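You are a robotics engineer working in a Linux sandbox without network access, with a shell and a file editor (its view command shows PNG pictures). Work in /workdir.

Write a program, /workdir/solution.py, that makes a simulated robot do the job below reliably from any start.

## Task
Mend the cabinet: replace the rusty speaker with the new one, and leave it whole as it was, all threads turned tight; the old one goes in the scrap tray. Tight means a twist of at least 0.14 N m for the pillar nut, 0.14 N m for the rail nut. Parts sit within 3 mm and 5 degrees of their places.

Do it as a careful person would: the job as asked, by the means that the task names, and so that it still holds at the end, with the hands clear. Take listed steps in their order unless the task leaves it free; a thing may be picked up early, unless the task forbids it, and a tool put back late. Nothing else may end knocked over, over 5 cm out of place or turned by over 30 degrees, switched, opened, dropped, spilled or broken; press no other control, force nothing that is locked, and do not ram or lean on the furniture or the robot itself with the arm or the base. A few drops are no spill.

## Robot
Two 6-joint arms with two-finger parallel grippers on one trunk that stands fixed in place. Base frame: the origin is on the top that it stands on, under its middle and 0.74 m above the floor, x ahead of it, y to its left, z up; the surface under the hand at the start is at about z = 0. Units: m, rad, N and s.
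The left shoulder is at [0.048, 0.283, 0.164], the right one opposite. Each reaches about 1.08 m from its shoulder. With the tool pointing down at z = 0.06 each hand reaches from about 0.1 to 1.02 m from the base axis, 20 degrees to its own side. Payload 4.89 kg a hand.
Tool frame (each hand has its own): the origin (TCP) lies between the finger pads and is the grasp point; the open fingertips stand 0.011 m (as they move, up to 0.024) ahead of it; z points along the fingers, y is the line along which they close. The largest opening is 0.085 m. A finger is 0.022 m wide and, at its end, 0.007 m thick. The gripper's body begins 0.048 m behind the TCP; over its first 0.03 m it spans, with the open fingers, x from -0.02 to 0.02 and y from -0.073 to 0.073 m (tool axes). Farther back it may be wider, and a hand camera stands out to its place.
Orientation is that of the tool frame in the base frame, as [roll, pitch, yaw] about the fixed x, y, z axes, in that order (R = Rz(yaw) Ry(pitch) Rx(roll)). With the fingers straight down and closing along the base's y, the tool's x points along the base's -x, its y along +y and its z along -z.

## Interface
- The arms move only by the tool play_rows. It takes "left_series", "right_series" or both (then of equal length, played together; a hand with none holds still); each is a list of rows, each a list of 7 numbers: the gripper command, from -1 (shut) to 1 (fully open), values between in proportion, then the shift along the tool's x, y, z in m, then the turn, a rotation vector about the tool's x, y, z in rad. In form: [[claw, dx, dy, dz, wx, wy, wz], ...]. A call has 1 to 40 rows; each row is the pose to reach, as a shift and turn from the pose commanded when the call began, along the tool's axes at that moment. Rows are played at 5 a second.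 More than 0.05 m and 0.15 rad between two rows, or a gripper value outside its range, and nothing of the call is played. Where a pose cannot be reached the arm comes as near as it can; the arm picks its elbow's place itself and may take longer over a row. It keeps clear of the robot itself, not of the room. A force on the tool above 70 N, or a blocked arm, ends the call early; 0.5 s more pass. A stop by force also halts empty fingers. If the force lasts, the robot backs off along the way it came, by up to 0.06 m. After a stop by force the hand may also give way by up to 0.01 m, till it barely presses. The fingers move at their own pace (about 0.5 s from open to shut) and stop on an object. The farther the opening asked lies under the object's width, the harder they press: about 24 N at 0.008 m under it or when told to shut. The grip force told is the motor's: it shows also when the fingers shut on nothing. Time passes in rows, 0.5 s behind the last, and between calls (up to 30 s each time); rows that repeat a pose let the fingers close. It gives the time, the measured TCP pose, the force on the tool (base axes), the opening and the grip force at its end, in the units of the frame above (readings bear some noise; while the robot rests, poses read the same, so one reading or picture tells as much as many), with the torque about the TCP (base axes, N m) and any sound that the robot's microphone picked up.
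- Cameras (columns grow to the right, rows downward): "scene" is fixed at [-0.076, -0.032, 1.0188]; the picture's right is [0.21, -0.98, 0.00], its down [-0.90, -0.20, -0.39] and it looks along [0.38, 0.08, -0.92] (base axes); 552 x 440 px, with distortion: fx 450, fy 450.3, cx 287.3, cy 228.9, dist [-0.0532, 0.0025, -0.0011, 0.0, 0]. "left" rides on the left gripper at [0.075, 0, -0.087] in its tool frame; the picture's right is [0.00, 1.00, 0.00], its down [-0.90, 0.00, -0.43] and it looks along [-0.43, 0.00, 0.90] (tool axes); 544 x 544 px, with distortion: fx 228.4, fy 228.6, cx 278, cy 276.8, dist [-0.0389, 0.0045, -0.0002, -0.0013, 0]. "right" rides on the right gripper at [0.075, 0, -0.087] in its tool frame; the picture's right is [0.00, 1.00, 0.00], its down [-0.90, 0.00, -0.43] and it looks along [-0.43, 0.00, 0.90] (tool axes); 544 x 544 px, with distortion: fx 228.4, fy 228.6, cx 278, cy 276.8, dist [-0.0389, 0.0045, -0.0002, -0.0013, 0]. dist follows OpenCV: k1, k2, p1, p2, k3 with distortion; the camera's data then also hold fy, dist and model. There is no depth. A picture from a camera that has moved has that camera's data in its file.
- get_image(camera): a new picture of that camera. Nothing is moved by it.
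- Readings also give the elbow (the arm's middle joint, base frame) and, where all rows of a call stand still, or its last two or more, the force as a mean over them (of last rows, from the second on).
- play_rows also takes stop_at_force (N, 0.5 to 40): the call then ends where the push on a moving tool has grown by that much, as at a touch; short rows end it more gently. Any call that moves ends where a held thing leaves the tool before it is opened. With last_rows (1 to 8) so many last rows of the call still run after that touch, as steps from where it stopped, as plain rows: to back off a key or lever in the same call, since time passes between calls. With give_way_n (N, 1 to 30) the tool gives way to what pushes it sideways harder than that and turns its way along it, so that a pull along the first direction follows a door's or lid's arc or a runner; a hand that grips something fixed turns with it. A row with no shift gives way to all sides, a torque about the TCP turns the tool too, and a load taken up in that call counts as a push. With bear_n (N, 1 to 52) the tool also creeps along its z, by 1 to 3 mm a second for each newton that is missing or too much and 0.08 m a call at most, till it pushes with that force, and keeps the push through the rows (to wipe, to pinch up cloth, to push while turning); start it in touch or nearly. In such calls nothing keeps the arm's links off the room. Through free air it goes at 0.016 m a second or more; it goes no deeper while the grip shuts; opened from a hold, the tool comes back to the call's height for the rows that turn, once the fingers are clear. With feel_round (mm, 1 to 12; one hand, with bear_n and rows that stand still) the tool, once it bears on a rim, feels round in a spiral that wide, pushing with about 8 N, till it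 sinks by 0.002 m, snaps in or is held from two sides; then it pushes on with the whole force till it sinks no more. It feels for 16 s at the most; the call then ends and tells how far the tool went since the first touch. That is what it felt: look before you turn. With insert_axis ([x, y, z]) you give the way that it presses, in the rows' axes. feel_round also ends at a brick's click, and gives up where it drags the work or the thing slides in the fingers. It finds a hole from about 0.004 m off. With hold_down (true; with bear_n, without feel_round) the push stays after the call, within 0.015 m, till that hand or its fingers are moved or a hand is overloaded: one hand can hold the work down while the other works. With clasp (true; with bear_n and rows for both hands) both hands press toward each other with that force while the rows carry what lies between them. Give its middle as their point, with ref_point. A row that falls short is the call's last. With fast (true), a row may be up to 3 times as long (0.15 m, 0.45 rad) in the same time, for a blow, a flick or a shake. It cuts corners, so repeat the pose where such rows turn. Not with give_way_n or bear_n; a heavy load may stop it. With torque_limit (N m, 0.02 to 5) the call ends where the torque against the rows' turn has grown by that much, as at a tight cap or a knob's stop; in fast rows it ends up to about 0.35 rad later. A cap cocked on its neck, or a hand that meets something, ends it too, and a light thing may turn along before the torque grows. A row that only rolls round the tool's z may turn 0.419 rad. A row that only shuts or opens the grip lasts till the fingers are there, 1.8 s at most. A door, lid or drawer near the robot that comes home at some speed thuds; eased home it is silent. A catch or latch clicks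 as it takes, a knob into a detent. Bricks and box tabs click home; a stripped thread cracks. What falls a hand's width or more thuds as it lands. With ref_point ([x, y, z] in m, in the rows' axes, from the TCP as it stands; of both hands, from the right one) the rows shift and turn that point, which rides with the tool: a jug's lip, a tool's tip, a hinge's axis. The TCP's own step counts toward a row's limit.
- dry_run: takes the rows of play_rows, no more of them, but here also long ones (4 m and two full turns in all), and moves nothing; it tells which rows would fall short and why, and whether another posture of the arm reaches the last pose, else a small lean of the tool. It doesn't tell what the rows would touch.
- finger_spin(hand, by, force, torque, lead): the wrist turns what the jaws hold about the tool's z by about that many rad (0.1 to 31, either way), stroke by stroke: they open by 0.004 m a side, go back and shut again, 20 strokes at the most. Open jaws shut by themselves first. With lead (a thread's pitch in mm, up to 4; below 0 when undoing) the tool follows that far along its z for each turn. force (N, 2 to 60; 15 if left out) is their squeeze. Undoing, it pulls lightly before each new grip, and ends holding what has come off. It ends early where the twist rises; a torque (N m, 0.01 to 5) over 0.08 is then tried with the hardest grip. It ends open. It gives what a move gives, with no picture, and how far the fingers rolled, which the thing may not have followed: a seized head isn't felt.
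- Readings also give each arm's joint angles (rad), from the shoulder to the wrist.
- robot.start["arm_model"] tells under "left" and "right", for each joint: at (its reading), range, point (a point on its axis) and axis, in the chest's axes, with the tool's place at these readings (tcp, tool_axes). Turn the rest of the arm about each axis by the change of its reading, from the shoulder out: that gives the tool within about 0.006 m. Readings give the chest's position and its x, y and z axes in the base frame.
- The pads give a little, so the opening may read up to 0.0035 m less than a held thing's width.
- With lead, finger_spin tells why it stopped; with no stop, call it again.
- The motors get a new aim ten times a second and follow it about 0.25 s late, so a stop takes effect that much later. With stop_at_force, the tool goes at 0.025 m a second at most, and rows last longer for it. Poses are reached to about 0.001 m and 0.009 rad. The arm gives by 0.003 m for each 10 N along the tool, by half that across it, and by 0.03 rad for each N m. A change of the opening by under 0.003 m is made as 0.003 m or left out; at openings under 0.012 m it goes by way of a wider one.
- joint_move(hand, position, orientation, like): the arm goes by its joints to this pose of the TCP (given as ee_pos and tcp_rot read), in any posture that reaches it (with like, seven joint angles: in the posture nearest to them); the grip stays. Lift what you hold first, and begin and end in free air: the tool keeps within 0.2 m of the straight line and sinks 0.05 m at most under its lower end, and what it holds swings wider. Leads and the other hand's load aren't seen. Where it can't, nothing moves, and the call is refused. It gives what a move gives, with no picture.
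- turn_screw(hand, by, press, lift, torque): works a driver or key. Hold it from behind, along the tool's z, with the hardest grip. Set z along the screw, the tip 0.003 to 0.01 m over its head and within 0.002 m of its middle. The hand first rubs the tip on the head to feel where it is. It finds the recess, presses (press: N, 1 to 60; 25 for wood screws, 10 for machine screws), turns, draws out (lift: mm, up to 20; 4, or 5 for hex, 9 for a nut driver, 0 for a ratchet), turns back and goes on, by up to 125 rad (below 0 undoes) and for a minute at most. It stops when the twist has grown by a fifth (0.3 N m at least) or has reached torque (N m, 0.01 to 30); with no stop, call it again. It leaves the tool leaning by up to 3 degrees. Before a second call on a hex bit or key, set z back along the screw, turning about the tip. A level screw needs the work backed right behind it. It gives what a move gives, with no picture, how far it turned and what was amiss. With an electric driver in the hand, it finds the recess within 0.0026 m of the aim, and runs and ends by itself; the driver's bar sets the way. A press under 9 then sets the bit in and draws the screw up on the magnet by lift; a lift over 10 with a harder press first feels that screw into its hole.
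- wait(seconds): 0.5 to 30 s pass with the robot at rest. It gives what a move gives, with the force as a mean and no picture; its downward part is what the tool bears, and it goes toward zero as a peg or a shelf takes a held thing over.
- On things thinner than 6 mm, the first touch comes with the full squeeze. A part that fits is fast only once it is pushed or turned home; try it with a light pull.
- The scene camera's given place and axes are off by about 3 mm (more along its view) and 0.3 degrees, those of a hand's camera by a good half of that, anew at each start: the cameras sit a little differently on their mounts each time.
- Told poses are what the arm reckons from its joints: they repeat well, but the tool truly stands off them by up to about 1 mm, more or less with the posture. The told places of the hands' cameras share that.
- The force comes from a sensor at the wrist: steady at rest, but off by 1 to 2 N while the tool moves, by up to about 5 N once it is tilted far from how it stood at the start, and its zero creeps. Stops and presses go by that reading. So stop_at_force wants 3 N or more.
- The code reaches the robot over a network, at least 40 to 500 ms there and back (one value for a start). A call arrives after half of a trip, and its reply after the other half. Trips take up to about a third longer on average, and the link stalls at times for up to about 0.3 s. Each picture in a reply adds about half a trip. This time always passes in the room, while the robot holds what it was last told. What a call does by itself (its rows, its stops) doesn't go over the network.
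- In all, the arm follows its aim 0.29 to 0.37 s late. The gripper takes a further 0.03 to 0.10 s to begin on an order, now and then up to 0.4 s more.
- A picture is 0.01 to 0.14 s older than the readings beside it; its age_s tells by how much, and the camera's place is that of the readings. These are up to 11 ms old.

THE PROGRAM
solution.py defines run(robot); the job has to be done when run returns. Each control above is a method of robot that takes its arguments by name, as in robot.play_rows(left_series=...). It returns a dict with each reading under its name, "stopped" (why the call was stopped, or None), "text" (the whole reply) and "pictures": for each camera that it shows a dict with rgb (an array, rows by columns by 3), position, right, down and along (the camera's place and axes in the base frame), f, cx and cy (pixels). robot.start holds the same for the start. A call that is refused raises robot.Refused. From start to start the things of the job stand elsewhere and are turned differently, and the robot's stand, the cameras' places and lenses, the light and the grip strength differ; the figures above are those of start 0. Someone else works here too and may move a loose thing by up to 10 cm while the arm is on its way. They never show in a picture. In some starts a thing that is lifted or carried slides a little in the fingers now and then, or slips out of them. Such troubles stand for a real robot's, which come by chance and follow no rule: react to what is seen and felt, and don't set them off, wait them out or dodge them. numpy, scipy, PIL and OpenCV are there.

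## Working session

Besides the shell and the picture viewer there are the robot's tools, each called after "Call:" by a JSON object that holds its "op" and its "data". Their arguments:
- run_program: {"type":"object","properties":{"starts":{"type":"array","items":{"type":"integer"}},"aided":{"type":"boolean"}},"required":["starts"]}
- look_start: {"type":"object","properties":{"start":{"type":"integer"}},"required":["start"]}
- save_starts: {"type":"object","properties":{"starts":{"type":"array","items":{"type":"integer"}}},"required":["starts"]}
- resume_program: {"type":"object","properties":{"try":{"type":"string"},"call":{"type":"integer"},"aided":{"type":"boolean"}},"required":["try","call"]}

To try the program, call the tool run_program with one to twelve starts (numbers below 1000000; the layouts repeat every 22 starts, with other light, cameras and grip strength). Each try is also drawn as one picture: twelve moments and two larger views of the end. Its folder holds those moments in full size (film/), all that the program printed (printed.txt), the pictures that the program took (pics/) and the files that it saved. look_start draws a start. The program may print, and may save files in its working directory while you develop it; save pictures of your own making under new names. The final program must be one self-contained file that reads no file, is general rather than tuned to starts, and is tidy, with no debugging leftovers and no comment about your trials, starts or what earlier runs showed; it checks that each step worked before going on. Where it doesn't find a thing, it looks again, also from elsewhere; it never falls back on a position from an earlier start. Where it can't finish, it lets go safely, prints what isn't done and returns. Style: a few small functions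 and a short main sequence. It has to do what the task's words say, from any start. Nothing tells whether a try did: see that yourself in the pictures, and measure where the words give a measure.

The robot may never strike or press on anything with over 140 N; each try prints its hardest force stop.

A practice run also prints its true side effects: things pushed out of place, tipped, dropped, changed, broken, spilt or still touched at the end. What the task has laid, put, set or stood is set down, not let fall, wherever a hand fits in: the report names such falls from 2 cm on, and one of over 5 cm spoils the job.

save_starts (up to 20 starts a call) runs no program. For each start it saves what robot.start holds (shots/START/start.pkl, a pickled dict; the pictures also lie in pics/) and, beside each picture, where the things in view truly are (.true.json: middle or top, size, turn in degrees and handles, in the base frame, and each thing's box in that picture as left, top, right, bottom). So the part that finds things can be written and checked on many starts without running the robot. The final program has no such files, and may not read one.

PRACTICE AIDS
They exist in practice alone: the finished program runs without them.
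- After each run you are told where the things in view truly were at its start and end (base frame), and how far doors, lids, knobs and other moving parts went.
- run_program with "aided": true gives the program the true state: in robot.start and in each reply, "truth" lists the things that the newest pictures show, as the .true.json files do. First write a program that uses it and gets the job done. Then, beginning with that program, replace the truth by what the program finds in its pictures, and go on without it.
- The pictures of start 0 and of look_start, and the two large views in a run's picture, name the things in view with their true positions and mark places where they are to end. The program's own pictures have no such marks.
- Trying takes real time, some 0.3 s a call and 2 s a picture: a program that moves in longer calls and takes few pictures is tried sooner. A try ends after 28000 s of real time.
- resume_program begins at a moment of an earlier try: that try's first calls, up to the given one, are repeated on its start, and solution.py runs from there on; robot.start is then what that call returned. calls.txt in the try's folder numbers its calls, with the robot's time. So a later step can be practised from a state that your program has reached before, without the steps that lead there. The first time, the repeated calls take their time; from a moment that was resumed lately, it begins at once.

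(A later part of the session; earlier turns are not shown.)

View /workdir/tmp/g0.png

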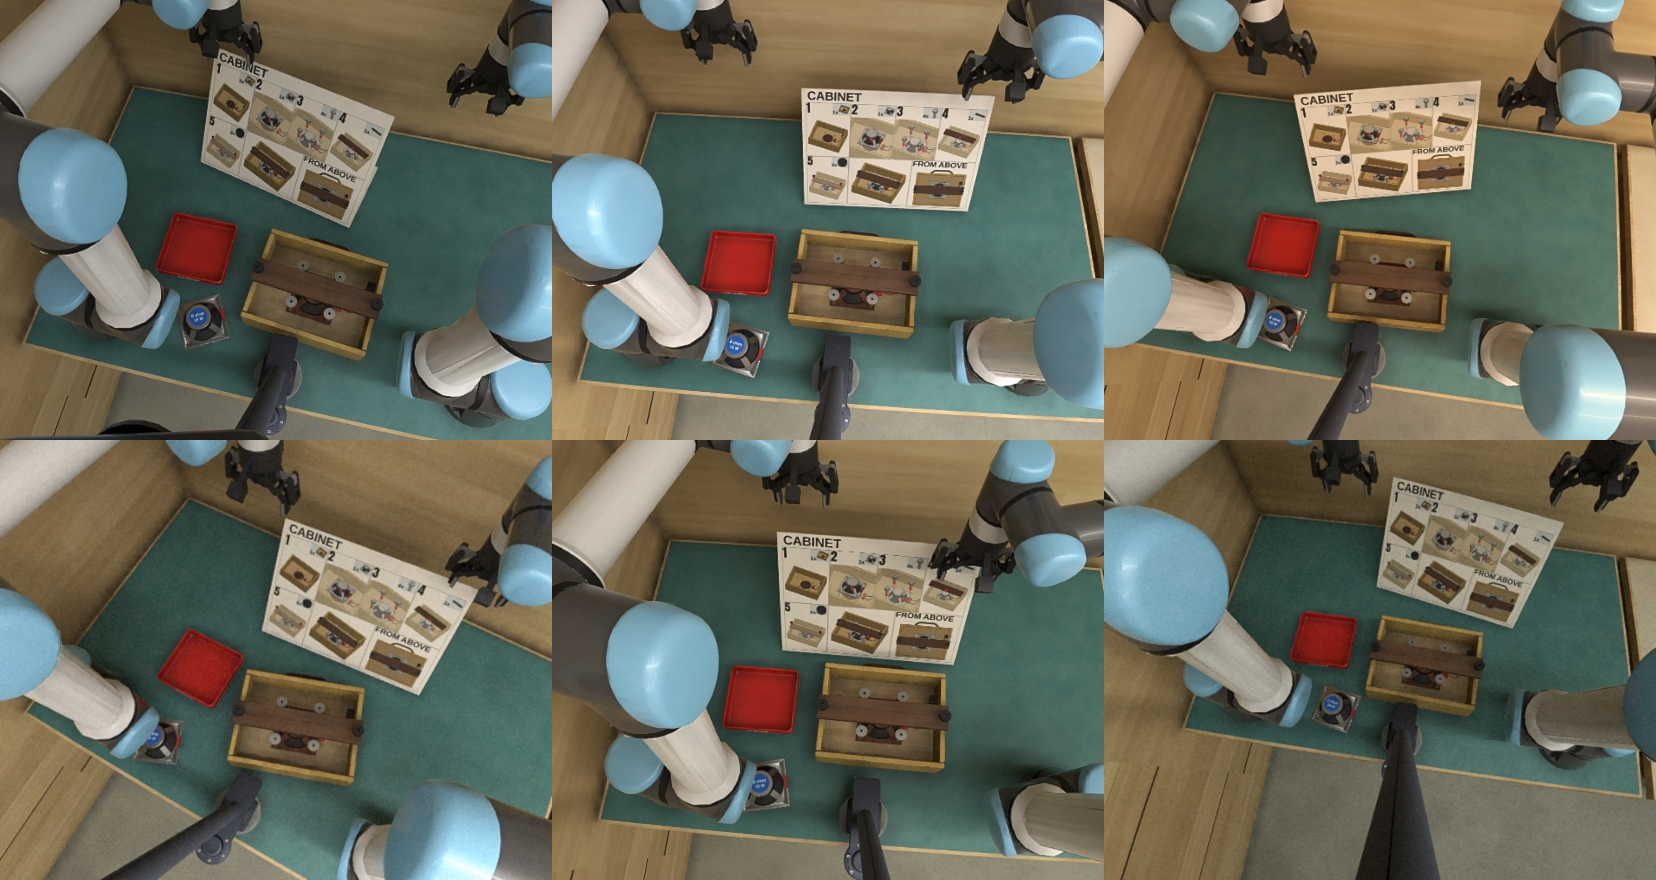

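View /workdir/tmp/g6.png

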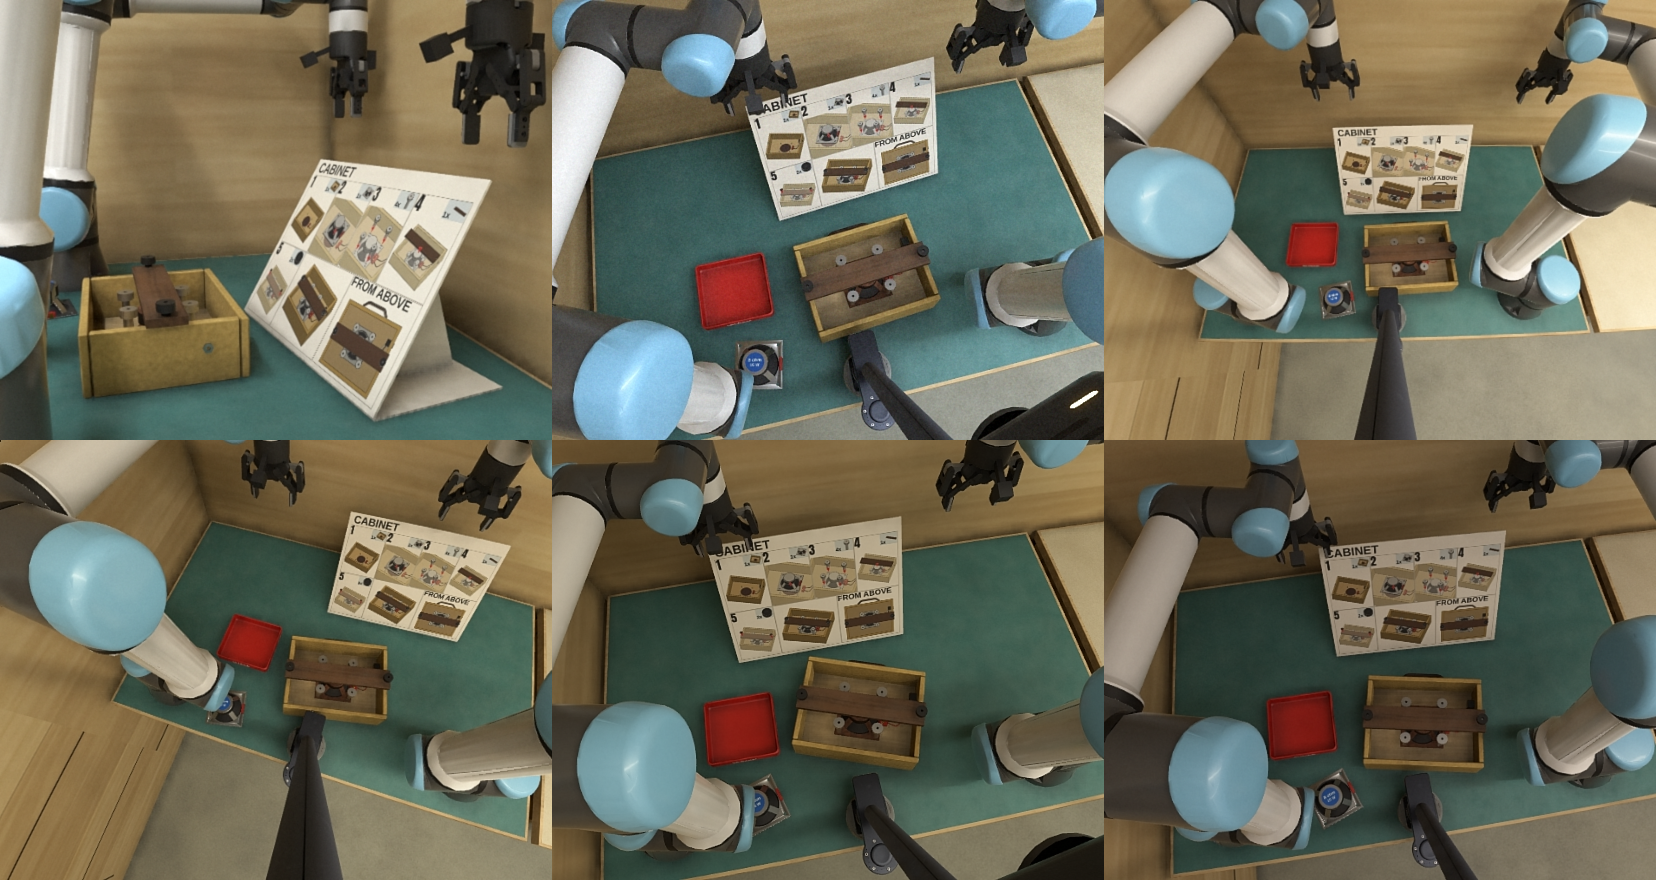

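View /workdir/tmp/g12.png

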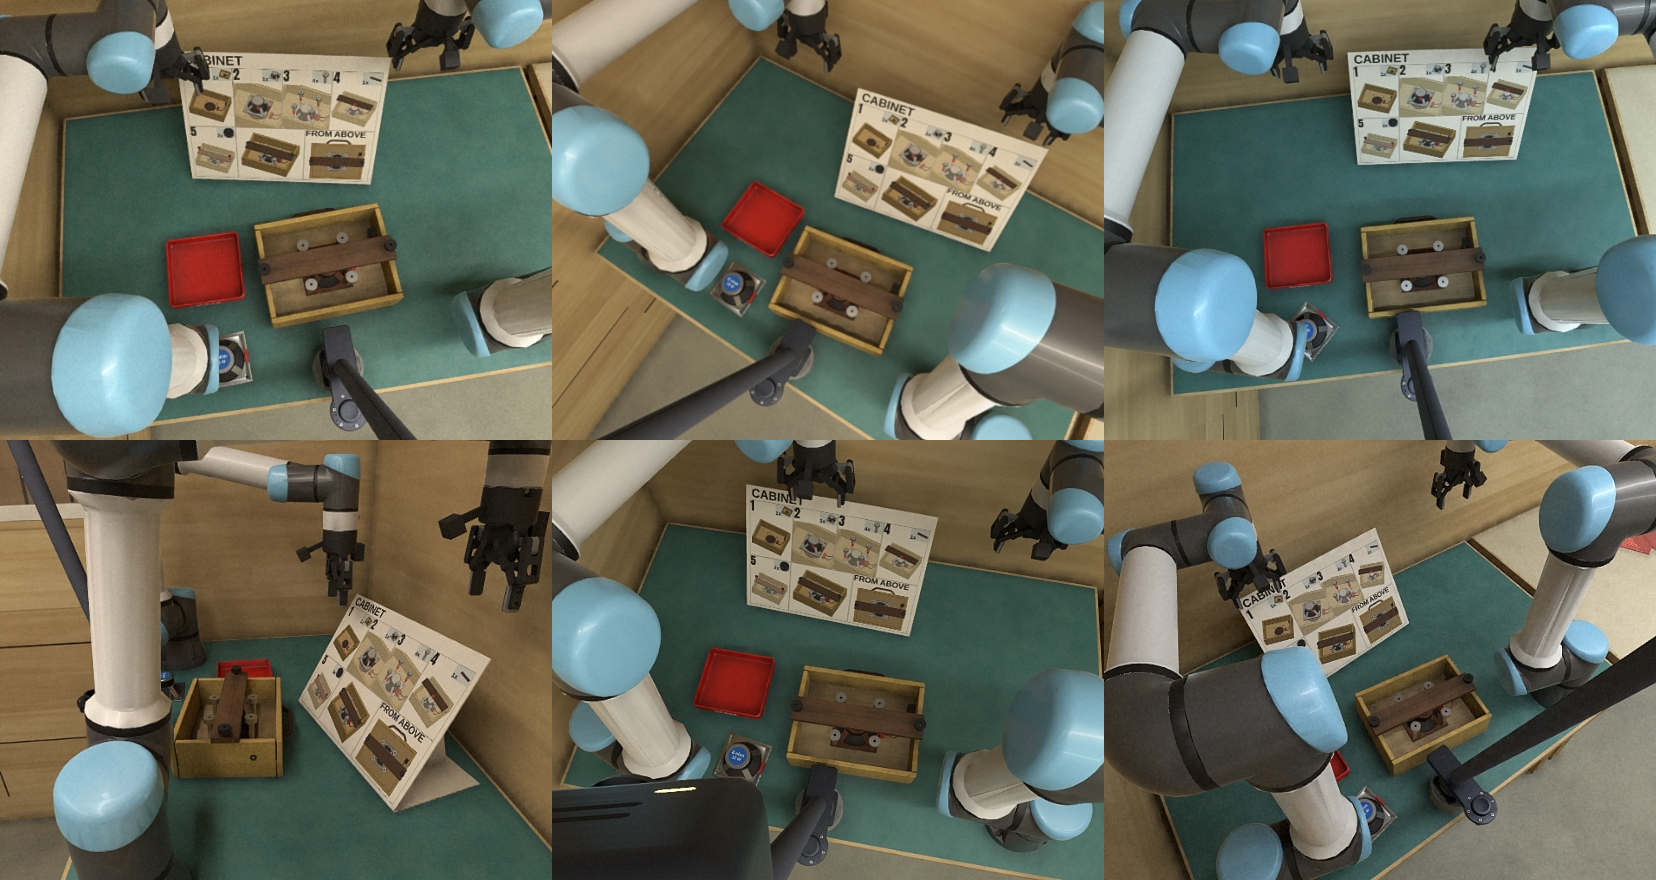

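View /workdir/tmp/g18.png

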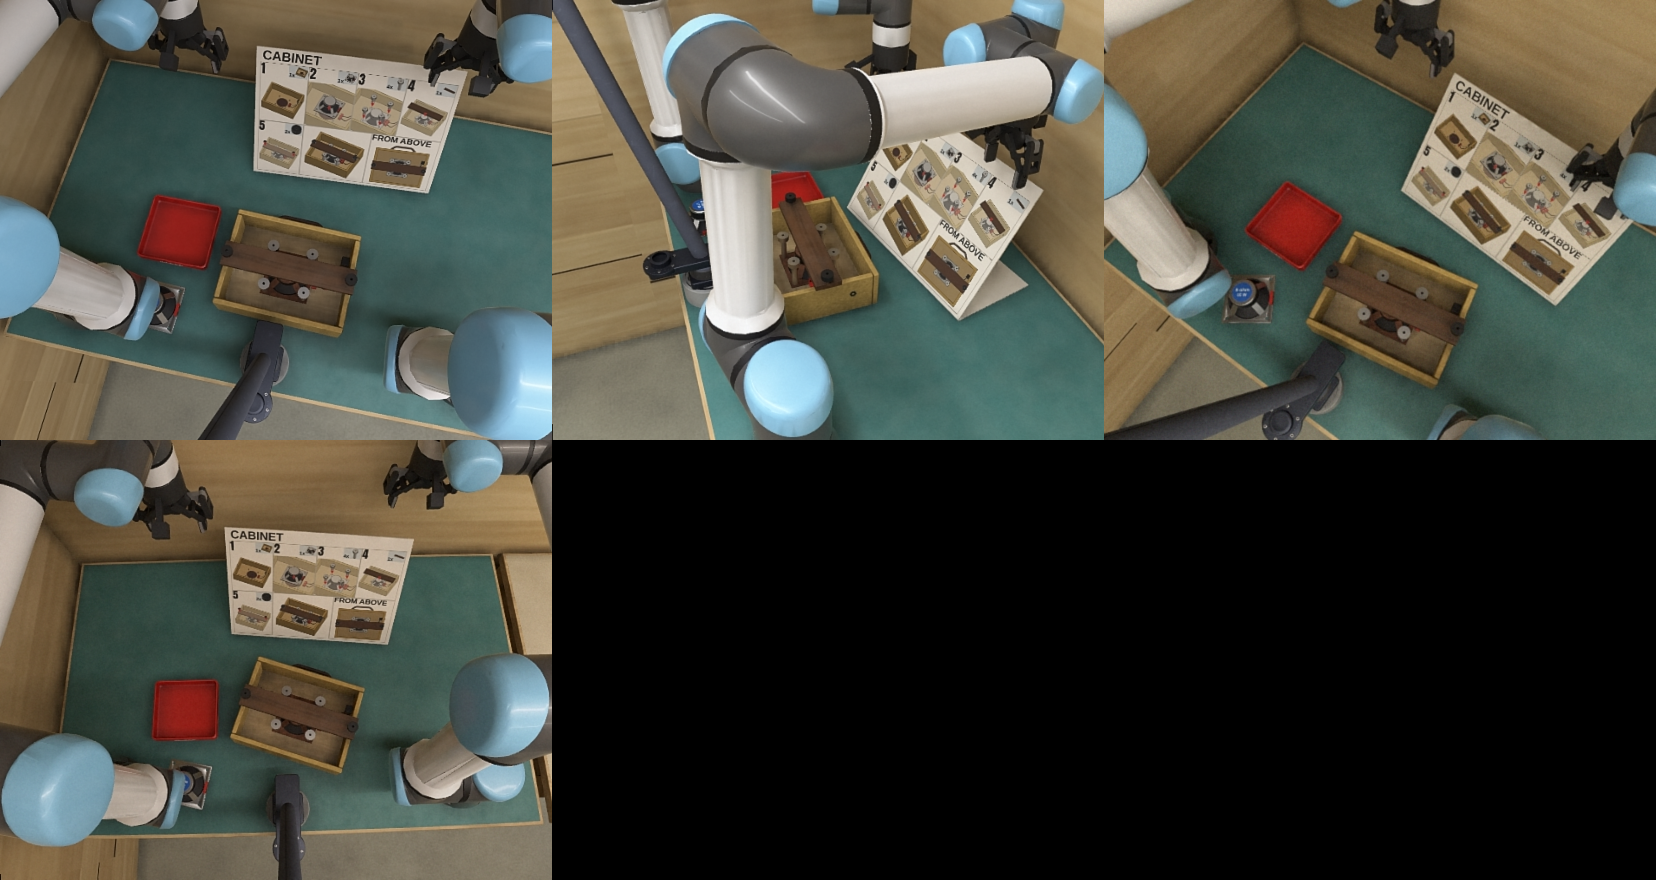

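```bash
cd /workdir; mkdir -p dev; cat > dev/base.py <<'EOF'
import numpy as np, cv2, time, os
from scipy.spatial.transform import Rotation as Rot

def down(yaw, lean=0.0):
    """Tool axes, fingers down; the camera stands on the side opposite to heading yaw."""
    return Rot.from_euler('z', yaw).as_matrix() @ Rot.from_euler('y', -lean).as_matrix() @ np.diag([-1., 1., -1.])

class Arm:
    def __init__(s, robot, side):
        s.robot, s.side, s.claw = robot, side, 1.0
        s.take(robot.start); s.sync()
        s.claw = float(np.clip(s.width/0.0425-1,-1,1))
    def take(s, r):
        s.r = r
        s.p = np.array(r[s.side+'_ee_pos']); s.R = Rot.from_euler('xyz', r[s.side+'_tcp_rot']).as_matrix()
        s.width = r[s.side+'_width']; s.force = np.array(r[s.side+'_wrist_force']); s.q = np.array(r[s.side+'_joint angles'])
        return r
    def sync(s):
        s.cp, s.cR = s.p.copy(), s.R.copy()
    def rows(s, p, R, claw, step=0.04, turn=0.14):
        d = s.cR.T @ (np.array(p) - s.cp); w = Rot.from_matrix(s.cR.T @ R).as_rotvec()
        n = max(1, int(np.ceil(max(np.linalg.norm(d)/step, np.linalg.norm(w)/turn))))
        return [[claw, *(d*k/n), *(w*k/n)] for k in range(1, n+1)]
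    def go(s, p, R=None, width=None, step=0.04, turn=0.14, hold=0, **kw):
        R = s.cR if R is None else R
        if width is not None: s.claw = float(np.clip(width/0.0425-1,-1,1))
        while True:
            rows = s.rows(p, R, s.claw, step, turn)
            last = len(rows)+hold <= 40
            rows = rows + [rows[-1]]*hold if last else rows[:min(40,len(rows)-1)]
            r = s.take(s.robot.play_rows(**{s.side+'_series': [[float(v) for v in x] for x in rows]}, **kw))
            if r['stopped'] or 'bear_n' in kw:
                s.sync(); return r
            s.cp = s.cp + s.cR @ np.array(rows[-1][1:4]); s.cR = s.cR @ Rot.from_rotvec(rows[-1][4:]).as_matrix()
            if last: return r
    def dry(s, p, R):
        rows = s.rows(p, R, s.claw, 0.2, 0.6)
        return s.robot.dry_run(**{s.side+'_series': [[float(v) for v in x] for x in rows]})
    def pic(s):
        return s.robot.get_image(camera=s.side)['pictures'][s.side]

def truth(r, name):
    return [t for t in r['truth'] if t['name']==name and 'centre' in t]
EOF
cat > dev/e1.py <<'EOF'
def run(robot):
    print(os.getcwd(), os.listdir('.'), os.path.exists('/workdir/dev'))
    print([k for k in dir(robot) if not k.startswith('_')])
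    L, R = Arm(robot,'left'), Arm(robot,'right')
    c = np.array(truth(robot.start,'back rail')[0]['centre']); n = np.array(truth(robot.start,'new speaker')[0]['centre'])
    t0=time.time()
    r = R.go([0.5,-0.29,0.36]); print(r['text']); print(r.keys(), r['pictures'].keys(), time.time()-t0)
    r = R.go([0.3,-0.2,0.34]); print(r['text'], R.cp)
    r = R.go([0.36,0.0,0.22], down(0,0.4)); print(r['text'], R.cp)
    t0=time.time()
    r = robot.get_image(camera='right'); print(r['text'], r.keys(), time.time()-t0)
    r = R.go([0.36,0.15,0.22], down(0,0.4)); R.pic()
    r = R.go([c[0]+0.04,c[1],0.22], down(0)); print(r['text'], R.cp); R.pic()
    r = R.go([c[0]+0.04,c[1],0.14], down(0)); print(r['text'], R.cp); R.pic()
    r = R.go([c[0],c[1],0.2], down(0))
    r = R.go([c[0],c[1],0.16], down(np.pi/2)); print(r['text'], R.cp); R.pic()
    r = R.go([c[0],c[1],0.16], down(np.pi*0.99)); print(r['text'], R.cp); R.pic()
    r = R.go([c[0],c[1],0.25], down(np.pi/2)); print(r['text'], R.cp); R.pic()
    for yaw in (0,45,90,135,179):
        print(yaw, R.dry([n[0],n[1],0.15], down(np.radians(yaw)))['text'])
    for yaw in (0,-45,-90,-135,90,179):
        print('L',yaw, L.dry([n[0],n[1],0.15], down(np.radians(yaw)))['text'])
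    r = R.go([0.2,0.15,0.2], down(np.pi*0.75)); print(r['text'], R.cp); R.pic()
    r = R.go([n[0],n[1],0.12], down(np.pi*0.75)); print(r['text'], R.cp); R.pic()
    robot.get_image(camera='scene')
EOF
cat dev/base.py dev/e1.py > solution.py
```

```text
(no output)
```

Call:
{"op": "run_program", "data": {"starts": [0], "aided": true}}

```text
start 0: the program ran to its end; ended at 32 s after 33 calls; force stops 0; side effects: none; picture: runs/003_start0/film.png
truly, at the start (base frame, m): practice cabinet middle [0.2, -0.043, 0.054], turned -96.0 degrees; new speaker middle [0.081, 0.194, 0.026], turned -62.0 degrees; back rail middle [0.187, -0.042, 0.09], turned -96.0 degrees; pillar nut middle [0.15, 0.004, 0.05], turned -96.0 degrees; pillar nut middle [0.233, -0.004, 0.05], turned -96.0 degrees; pillar nut middle [0.141, -0.079, 0.05], turned -96.0 degrees; pillar nut middle [0.225, -0.088, 0.05], turned -96.0 degrees; rail nut middle [0.2, 0.087, 0.104], turned -96.0 degrees; rail nut middle [0.174, -0.17, 0.104], turned -96.0 degrees; rusty speaker middle [0.187, -0.042, 0.042], turned -96.0 degrees; scrap tray top [0.243, 0.25, 0.004], turned -90.0 degrees; leaflet middle [0.521, 0.088, 0.133], turned -104.0 degrees; scrap tray middle [0.243, 0.25, 0.014], turned -90.0 degrees
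truly, at the end (base frame, m): practice cabinet middle [0.2, -0.043, 0.054], turned -96.0 degrees; new speaker middle [0.081, 0.194, 0.026], turned -62.0 degrees; back rail middle [0.187, -0.042, 0.09], turned -96.0 degrees; pillar nut middle [0.15, 0.004, 0.05], turned -96.0 degrees; pillar nut middle [0.233, -0.004, 0.05], turned -96.0 degrees; pillar nut middle [0.141, -0.079, 0.05], turned -96.0 degrees; pillar nut middle [0.225, -0.088, 0.05], turned -96.0 degrees; rail nut middle [0.2, 0.087, 0.104], turned -96.0 degrees; rail nut middle [0.174, -0.17, 0.104], turned -96.0 degrees; rusty speaker middle [0.187, -0.042, 0.042], turned -96.0 degrees; scrap tray top [0.243, 0.25, 0.004], turned -90.0 degrees; scrap tray middle [0.243, 0.25, 0.014], turned -90.0 degrees; leaflet middle [0.521, 0.088, 0.133], turned -104.0 degrees
ht hand would fall short: row 2 (row 2: the arm would meet the other arm; short by 0.045 m and 0.0 rad; no clear posture reaches the last pose from here)
135 right hand would fall short: row 2 (row 2: the arm would meet the other arm; short by 0.045 m and 0.122 rad; no clear posture reaches the last pose from here)
179 right hand would fall short: row 3 (row 3: the arm would meet the other arm; short by 0.053 m and 0.297 rad; no clear posture reaches the last pose from here)
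L 0 every row is in reach
L -45 every row is in reach
L -90 every row is in reach
L -135 every row is in reach
L 90 every row is in reach
L 179 left hand would fall short: row 5, 6 (row 5: joint 6 at its end (1 is at the shoulder); short by 0.009 m and 0.052 rad; another posture of the arm reaches the last pose)
t: 29.2
left_ee_pos: [0.5893, 0.2374, 0.2822]
left_tcp_rot: [3.142, 0.0, 3.142]
left_wrist_force: [-0.2, 0.1, 0.1]
left_ft_torque: [-0.02, -0.04, 0.0]
left_width: 0.0851
left_gripper_force: 0.0
left_joint angles: [0.091, 0.134, 0.0, 1.593, 1.726, 1.571, 0.091]
left_elbow: [0.1159, 0.4079, 0.5851]
right_ee_pos: [0.199, 0.1491, 0.1985]
right_tcp_rot: [3.142, -0.001, -0.785]
right_wrist_force: [-0.3, 0.0, -1.1]
right_ft_torque: [0.01, -0.05, 0.0]
right_width: 0.0851
right_gripper_force: 0.1
right_joint angles: [1.101, 0.244, 0.0, 1.679, 1.923, 1.573, -1.255]
right_elbow: [0.1001, -0.3251, 0.576]
right joints allow a turn about the tool's z of: [4.189, -1.745]
chest position: [-0.0, 0.0001, 0.1639]
chest axes: [[1.0, 0.0, 0.0], [0.0, 1.0, 0.0], [0.0, 0.0, 1.0]] [0.2  0.15 0.2 ]
t: 31.1
left_ee_pos: [0.5892, 0.2374, 0.2822]
left_tcp_rot: [3.142, 0.0, 3.142]
left_wrist_force: [0.0, 0.0, -0.1]
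left_ft_torque: [0.0, 0.0, -0.01]
left_width: 0.0851
left_gripper_force: 0.0
left_joint angles: [0.091, 0.133, 0.0, 1.593, 1.726, 1.571, 0.091]
left_elbow: [0.1159, 0.4079, 0.5851]
right_ee_pos: [0.1336, 0.1736, 0.1549]
right_tcp_rot: [3.142, -0.003, -0.785]
right_wrist_force: [-0.2, -0.2, -0.7]
right_ft_torque: [0.03, -0.04, 0.0]
right_width: 0.0851
right_gripper_force: 0.0
right_joint angles: [1.223, 0.312, 0.0, 1.71, 2.023, 1.574, -1.134]
right_elbow: [0.0979, -0.295, 0.5679]
right hand out of reach, approached as far as the arm can: row 3 (row 3: the arm would meet the other arm; short by 0.029 m and 0.0 rad)
right joints allow a turn about the tool's z of: [0.175, 0.0]
chest position: [-0.0, 0.0001, 0.1639]
chest axes: [[1.0, 0.0, 0.0], [0.0, 1.0, 0.0], [0.0, 0.0, 1.0]] [0.081 0.194 0.12 ]
```

```bash
cd /workdir; ls runs/003_start0 runs/003_start0/pics; cat runs/003_start0/calls.txt | cut -c1-200; grep -v -E "^(left_|chest|right_(ft|grip|wid|elb))" runs/003_start0/printed.txt | cut -c1-600 | head -90
```

```text
runs/003_start0:
calls.txt
film
film.png
pics
printed.txt
solution.py

runs/003_start0/pics:
000_left.json
000_left.png
000_right.json
000_right.png
000_scene.json
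000_scene.png
005_right.json
005_right.png
007_right.json
007_right.png
009_right.json
009_right.png
012_right.json
012_right.png
015_right.json
015_right.png
018_right.json
018_right.png
021_right.json
021_right.png
035_right.json
035_right.png
037_right.json
037_right.png
038_scene.json
038_scene.png
1 1.5 s play_rows
2 3.6 s play_rows
3 5.9 s play_rows
4 6.2 s get_image
5 8.0 s play_rows
6 8.3 s get_image
7 10.5 s play_rows
8 10.7 s get_image
9 12.2 s play_rows
10 12.4 s get_image
11 13.8 s play_rows
12 17.1 s play_rows
13 17.4 s get_image
14 20.6 s play_rows
15 20.9 s get_image
16 24.1 s play_rows
17 24.3 s get_image
18 24.7 s dry_run
19 24.9 s dry_run
20 25.2 s dry_run
21 25.4 s dry_run
22 25.6 s dry_run
23 25.9 s dry_run
24 26.1 s dry_run
25 26.4 s dry_run
26 26.6 s dry_run
27 26.8 s dry_run
28 27.1 s dry_run
29 29.2 s play_rows
30 29.4 s get_image
31 31.1 s play_rows
32 31.3 s get_image
33 31.8 s get_image
/workdir/runs/003_start0 ['.link', 'solution.py', 'printed.txt', 'pics'] True
['Refused', 'start']
t: 1.5
right_ee_pos: [0.4998, -0.2903, 0.3598]
right_tcp_rot: [3.142, 0.002, 3.142]
right_wrist_force: [-0.3, 0.2, -0.9]
right_joint angles: [-0.009, -0.126, 0.0, 1.656, 1.531, 1.571, -0.01]
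right joints allow a turn about the tool's z of: [2.967, -2.967]
dict_keys(['stopped', 'text', 't', 'left_ee_pos', 'left_tcp_rot', 'left_wrist_force', 'left_ft_torque', 'left_width', 'left_gripper_force', 'left_joint angles', 'left_elbow', 'right_ee_pos', 'right_tcp_rot', 'right_wrist_force', 'right_ft_torque', 'right_width', 'right_gripper_force', 'right_joint angles', 'right_elbow', "right joints allow a turn about the tool's z of", 'chest position', 'chest axes', 'truth', 'pictures']) dict_keys([]) 1.7463879585266113
t: 3.6
right_ee_pos: [0.2993, -0.2005, 0.3398]
right_tcp_rot: [-3.138, 0.002, 3.141]
right_wrist_force: [0.0, 0.5, -0.5]
right_joint angles: [0.319, -0.473, 0.0, 1.943, 1.47, 1.574, 0.319]
right joints allow a turn about the tool's z of: [2.618, -3.316]
t: 5.9
right_ee_pos: [0.3592, -0.0004, 0.2195]
right_tcp_rot: [-3.138, 0.394, -3.14]
right_wrist_force: [-0.3, 0.1, -0.6]
right_joint angles: [0.824, 0.002, 0.0, 2.026, 2.302, 1.859, 0.784]
right joints allow a turn about the tool's z of: [2.269, -3.84]
taken dict_keys(['stopped', 'text', 'taken', 'truth', 'pictures']) 2.0088260173797607
t: 10.5
right_ee_pos: [0.2265, -0.0421, 0.2202]
right_tcp_rot: [3.138, 0.005, -3.136]
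right_wrist_force: [-0.2, 0.0, -0.7]
right_joint angles: [0.827, -0.199, 0.0, 2.079, 1.885, 1.573, 0.822]
right joints allow a turn about the tool's z of: [2.094, -3.84]
t: 12.2
right_ee_pos: [0.2262, -0.0426, 0.1397]
right_tcp_rot: [-3.14, 0.003, -3.136]
right_wrist_force: [-0.3, 0.5, -0.8]
right_joint angles: [0.827, -0.103, 0.0, 2.225, 2.122, 1.574, 0.822]
right joints allow a turn about the tool's z of: [2.094, -3.84]
t: 17.1
right_ee_pos: [0.1864, -0.0427, 0.1596]
right_tcp_rot: [3.138, -0.002, -1.569]
right_wrist_force: [-0.7, 0.6, -0.9]
right_joint angles: [0.902, -0.171, 0.0, 2.222, 2.047, 1.569, -0.67]
right joints allow a turn about the tool's z of: [3.665, -2.269]
t: 20.6
right_ee_pos: [0.1863, -0.0427, 0.1593]
right_tcp_rot: [3.135, 0.002, -0.031]
right_wrist_force: [-0.5, 0.7, -1.0]
right_joint angles: [0.906, -0.168, 0.0, 2.22, 2.046, 1.573, -2.204]
right joints allow a turn about the tool's z of: [5.236, -0.698]
t: 24.1
right_ee_pos: [0.1865, -0.0431, 0.25]
right_tcp_rot: [-3.14, 0.0, -1.569]
right_wrist_force: [-0.2, 0.1, -1.0]
right_joint angles: [0.904, -0.26, 0.0, 2.044, 1.785, 1.573, -0.668]
right joints allow a turn about the tool's z of: [3.665, -2.269]
0 right hand would fall short: row 3 (row 3: the arm would meet the other arm; short by 0.074 m and 0.401 rad; no clear posture reaches the last pose from here)
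45 right hand would fall short: row 2 (row 2: the arm would meet the other arm; short by 0.061 m and 0.175 rad; no clear posture reaches the last pose from here)
90 right hand would fall short: row 2 (row 2: the arm would meet the other arm; short by 0.045 m and 0.0 rad; no clear posture reaches the last pose from here)
135 right hand would fall short: row 2 (row 2: the arm would meet the other arm; short by 0.045 m and 0.122 rad; no clear posture reaches the last pose from here)
179 right hand would fall short: row 3 (row 3: the arm would meet the other arm; short by 0.053 m and 0.297 rad; no clear posture reaches the last pose from here)
L 0 every row is in reach
L -45 every row is in reach
L -90 every row is in reach
L -135 every row is in reach
L 90 every row is in reach
L 179 left hand would fall short: row 5, 6 (row 5: joint 6 at its end (1 is at the shoulder); short by 0.009 m and 0.052 rad; another posture of the arm reaches the last pose)
t: 29.2
right_ee_pos: [0.199, 0.1491, 0.1985]
right_tcp_rot: [3.142, -0.001, -0.785]
right_wrist_force: [-0.3, 0.0, -1.1]
right_joint angles: [1.101, 0.244, 0.0, 1.679, 1.923, 1.573, -1.255]
right joints allow a turn about the tool's z of: [4.189, -1.745]
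t: 31.1
right_ee_pos: [0.1336, 0.1736, 0.1549]
right_tcp_rot: [3.142, -0.003, -0.785]
right_wrist_force: [-0.2, -0.2, -0.7]
right_joint angles: [1.223, 0.312, 0.0, 1.71, 2.023, 1.574, -1.134]
right hand out of reach, approached as far as the arm can: row 3 (row 3: the arm would meet the other arm; short by 0.029 m and 0.0 rad)
right joints allow a turn about the tool's z of: [0.175, 0.0]
```

View /workdir/runs/003_start0/film.png

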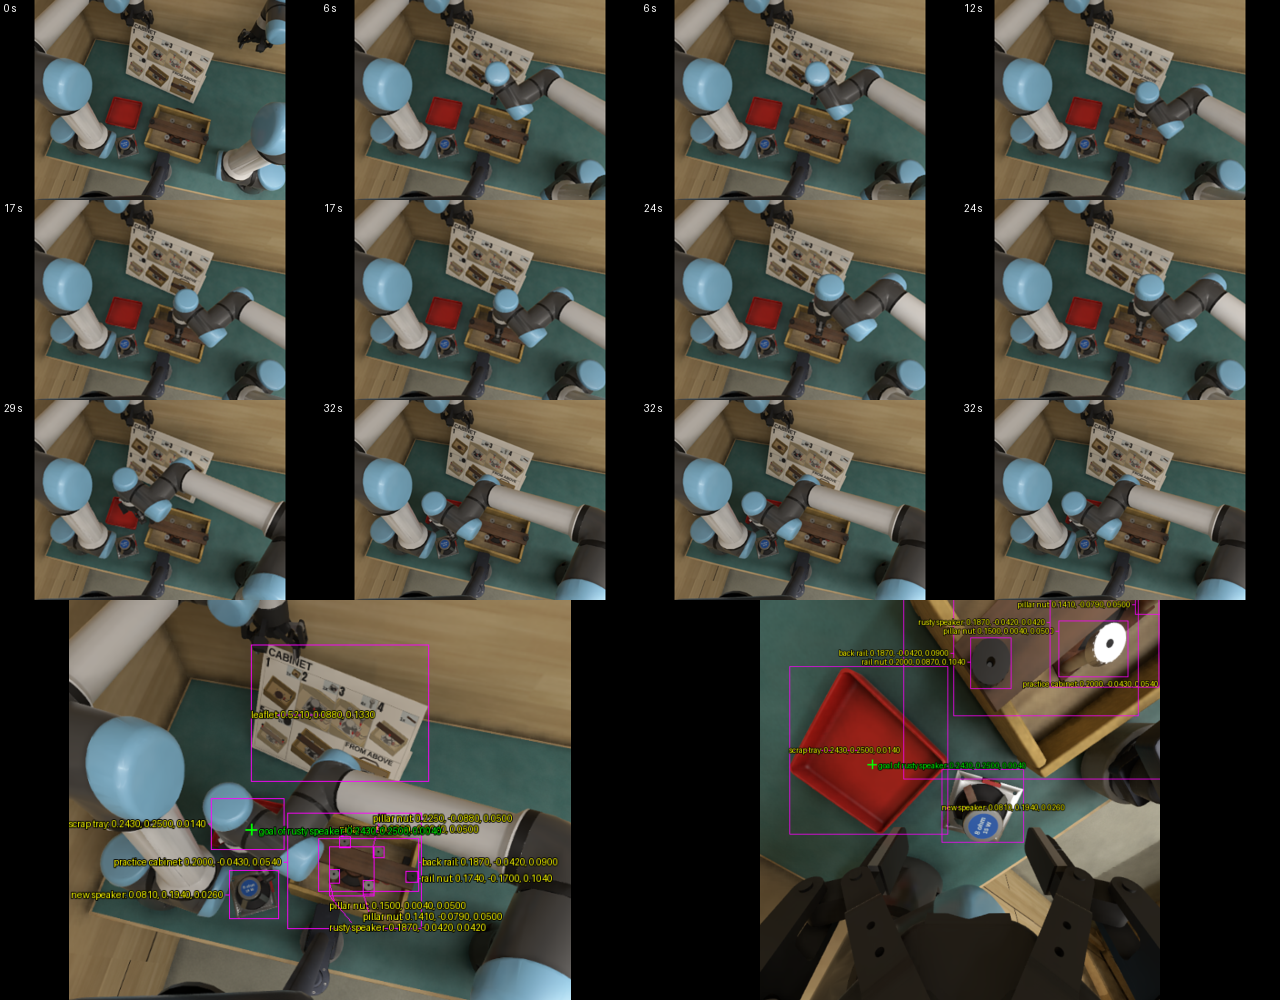

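```bash
cd /workdir; cat > dev/mont.py <<'EOF'
import sys, numpy as np
from PIL import Image, ImageDraw
# usage: mont.py out cols scale [crop=x0,y0,x1,y1] files...
out, cols, sc = sys.argv[1], int(sys.argv[2]), float(sys.argv[3])
a = sys.argv[4:]; crop=None
if a[0].startswith('crop='): crop=tuple(map(int,a[0][5:].split(','))); a=a[1:]
ims=[]
for f in a:
    im=Image.open(f).convert('RGB')
    if crop: im=im.crop(crop)
    im=im.resize((int(im.width*sc),int(im.height*sc)),Image.LANCZOS)
    ImageDraw.Draw(im).text((3,3),'/'.join(f.replace('/pics','').split('/')[-2:]),fill=(255,255,0))
    ims.append(im)
W=max(i.width for i in ims);H=max(i.height for i in ims)
o=Image.new('RGB',(W*cols,H*((len(ims)+cols-1)//cols)))
for j,im in enumerate(ims): o.paste(im,((j%cols)*W,(j//cols)*H))
o.save(out)
EOF
P=runs/003_start0/pics; python3 dev/mont.py tmp/a.png 2 1.6 crop=0,0,544,400 $P/005_right.png $P/007_right.png; python3 dev/mont.py tmp/b.png 3 1 $P/009_right.png $P/012_right.png $P/015_right.png $P/018_right.png $P/021_right.png $P/035_right.png
```

```text
(no output)
```

View /workdir/tmp/a.png

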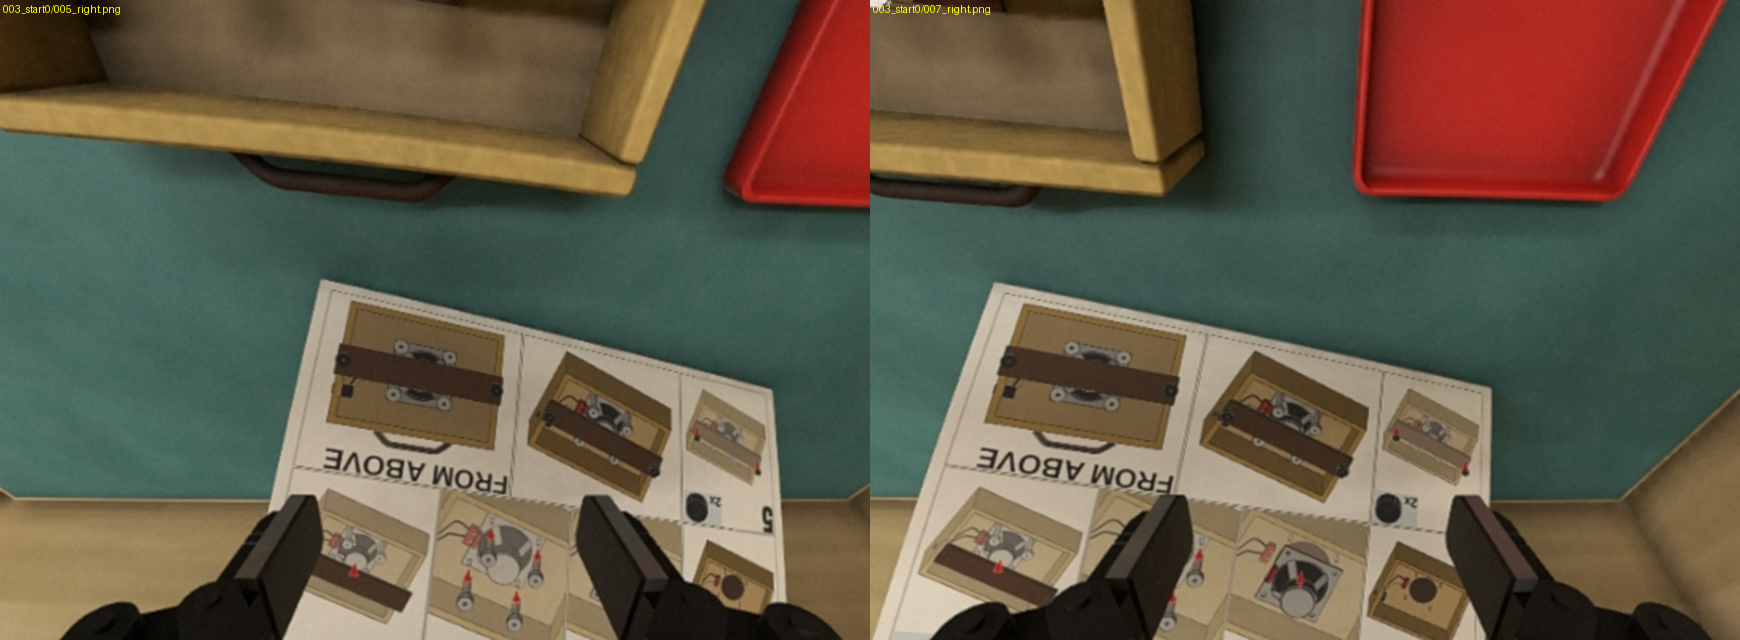

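View /workdir/tmp/b.png

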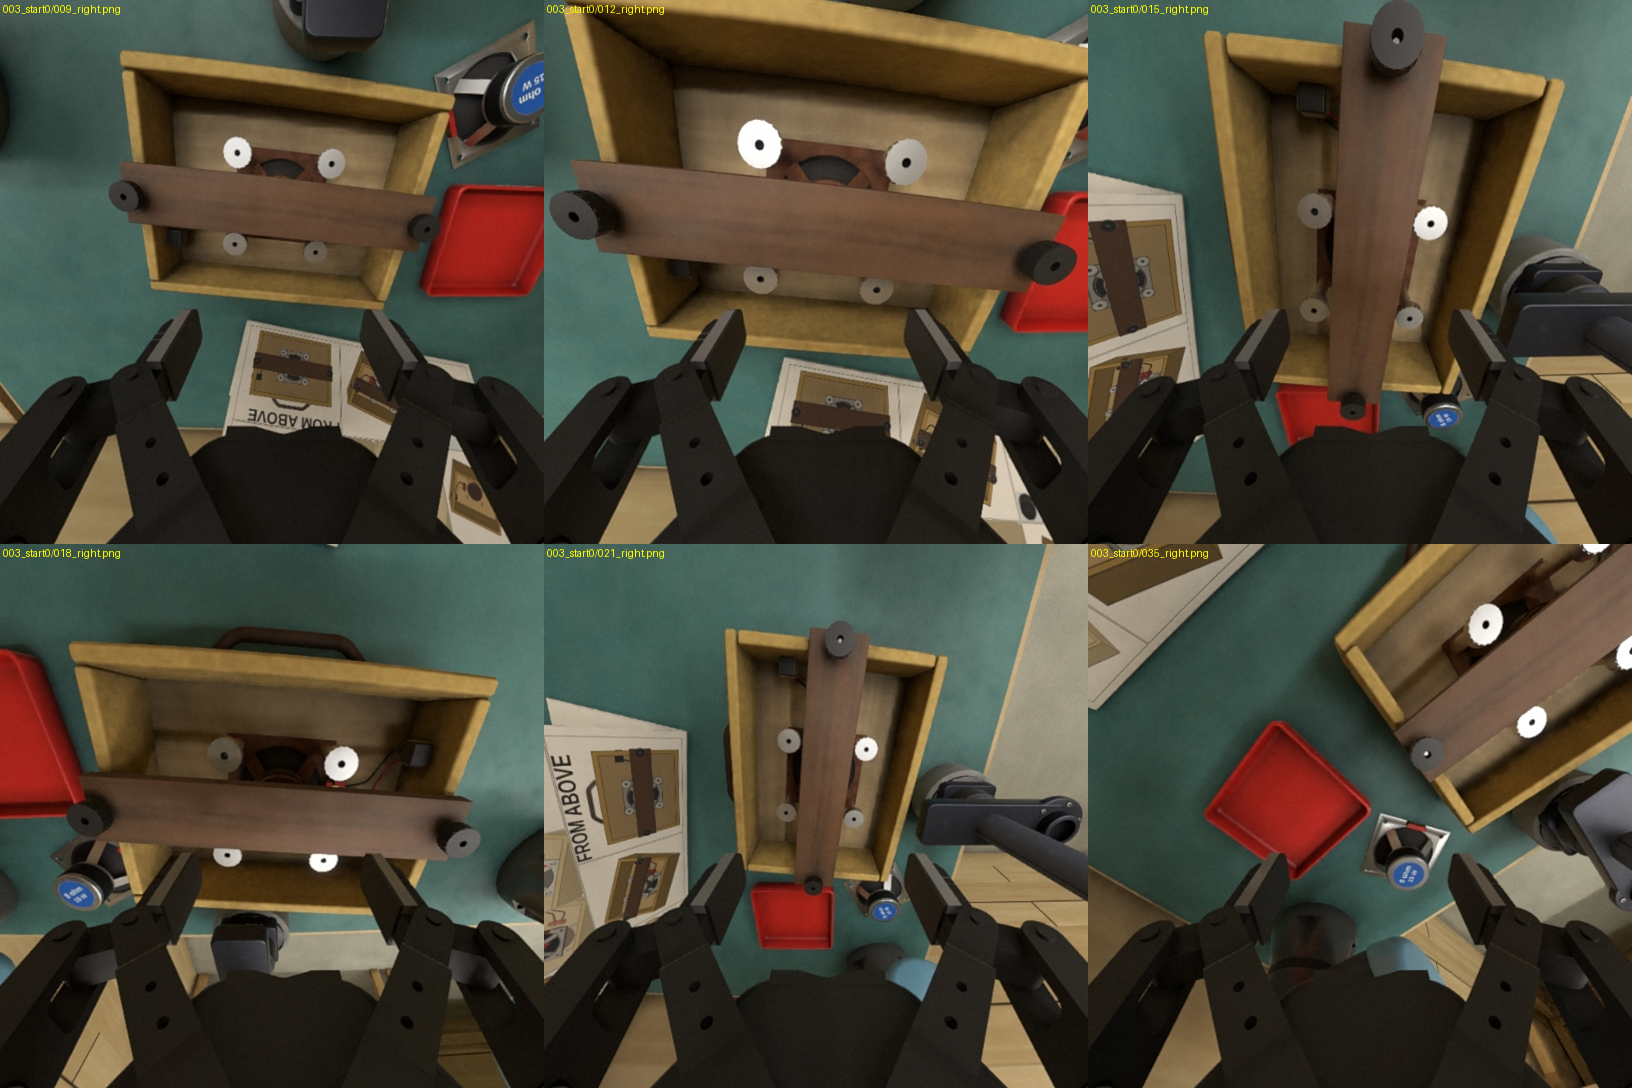

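```bash
cd /workdir; cat >> dev/base.py <<'EOF'
def show(tag, r, side='right'):
    keep=[l for l in r['text'].split('\n') if not (l.startswith('left_' if side=='right' else 'right_') or l.startswith('chest') or 'elbow' in l or 'joints allow' in l)]
    print('##',tag, ' | '.join(k.replace(side+'_','') for k in keep), 'STOPPED:', r['stopped'])
def tr(r, name):
    print('   ', name, [(t['centre'],t['yaw'],t['tilt']) for t in truth(r,name)])
EOF
cat > dev/e2.py <<'EOF'
def run(robot):
    L, R = Arm(robot,'left'), Arm(robot,'right')
    nuts = sorted([np.array(t['centre']) for t in truth(robot.start,'rail nut')], key=lambda p:p[1])
    R.go([0.5,-0.29,0.36]); R.go([0.3,-0.25,0.34])
    n = nuts[0]
    R.go([n[0],n[1],0.16], down(np.pi/2), width=0.04); R.pic()
    show('down', R.go([n[0],n[1],0.123], stop_at_force=6)); R.pic()
    for k in range(4):
        t0=time.time()
        r = R.take(robot.finger_spin(hand='right', by=-31, lead=-1.0, force=20, torque=0.5)); R.sync()
        show('spin', r); print(r.keys(), time.time()-t0)
        r = robot.get_image(camera='right'); tr(r,'rail nut')
        if R.width < 0.024: break
EOF
cat dev/base.py dev/e2.py > solution.py
```

```text
(no output)
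```

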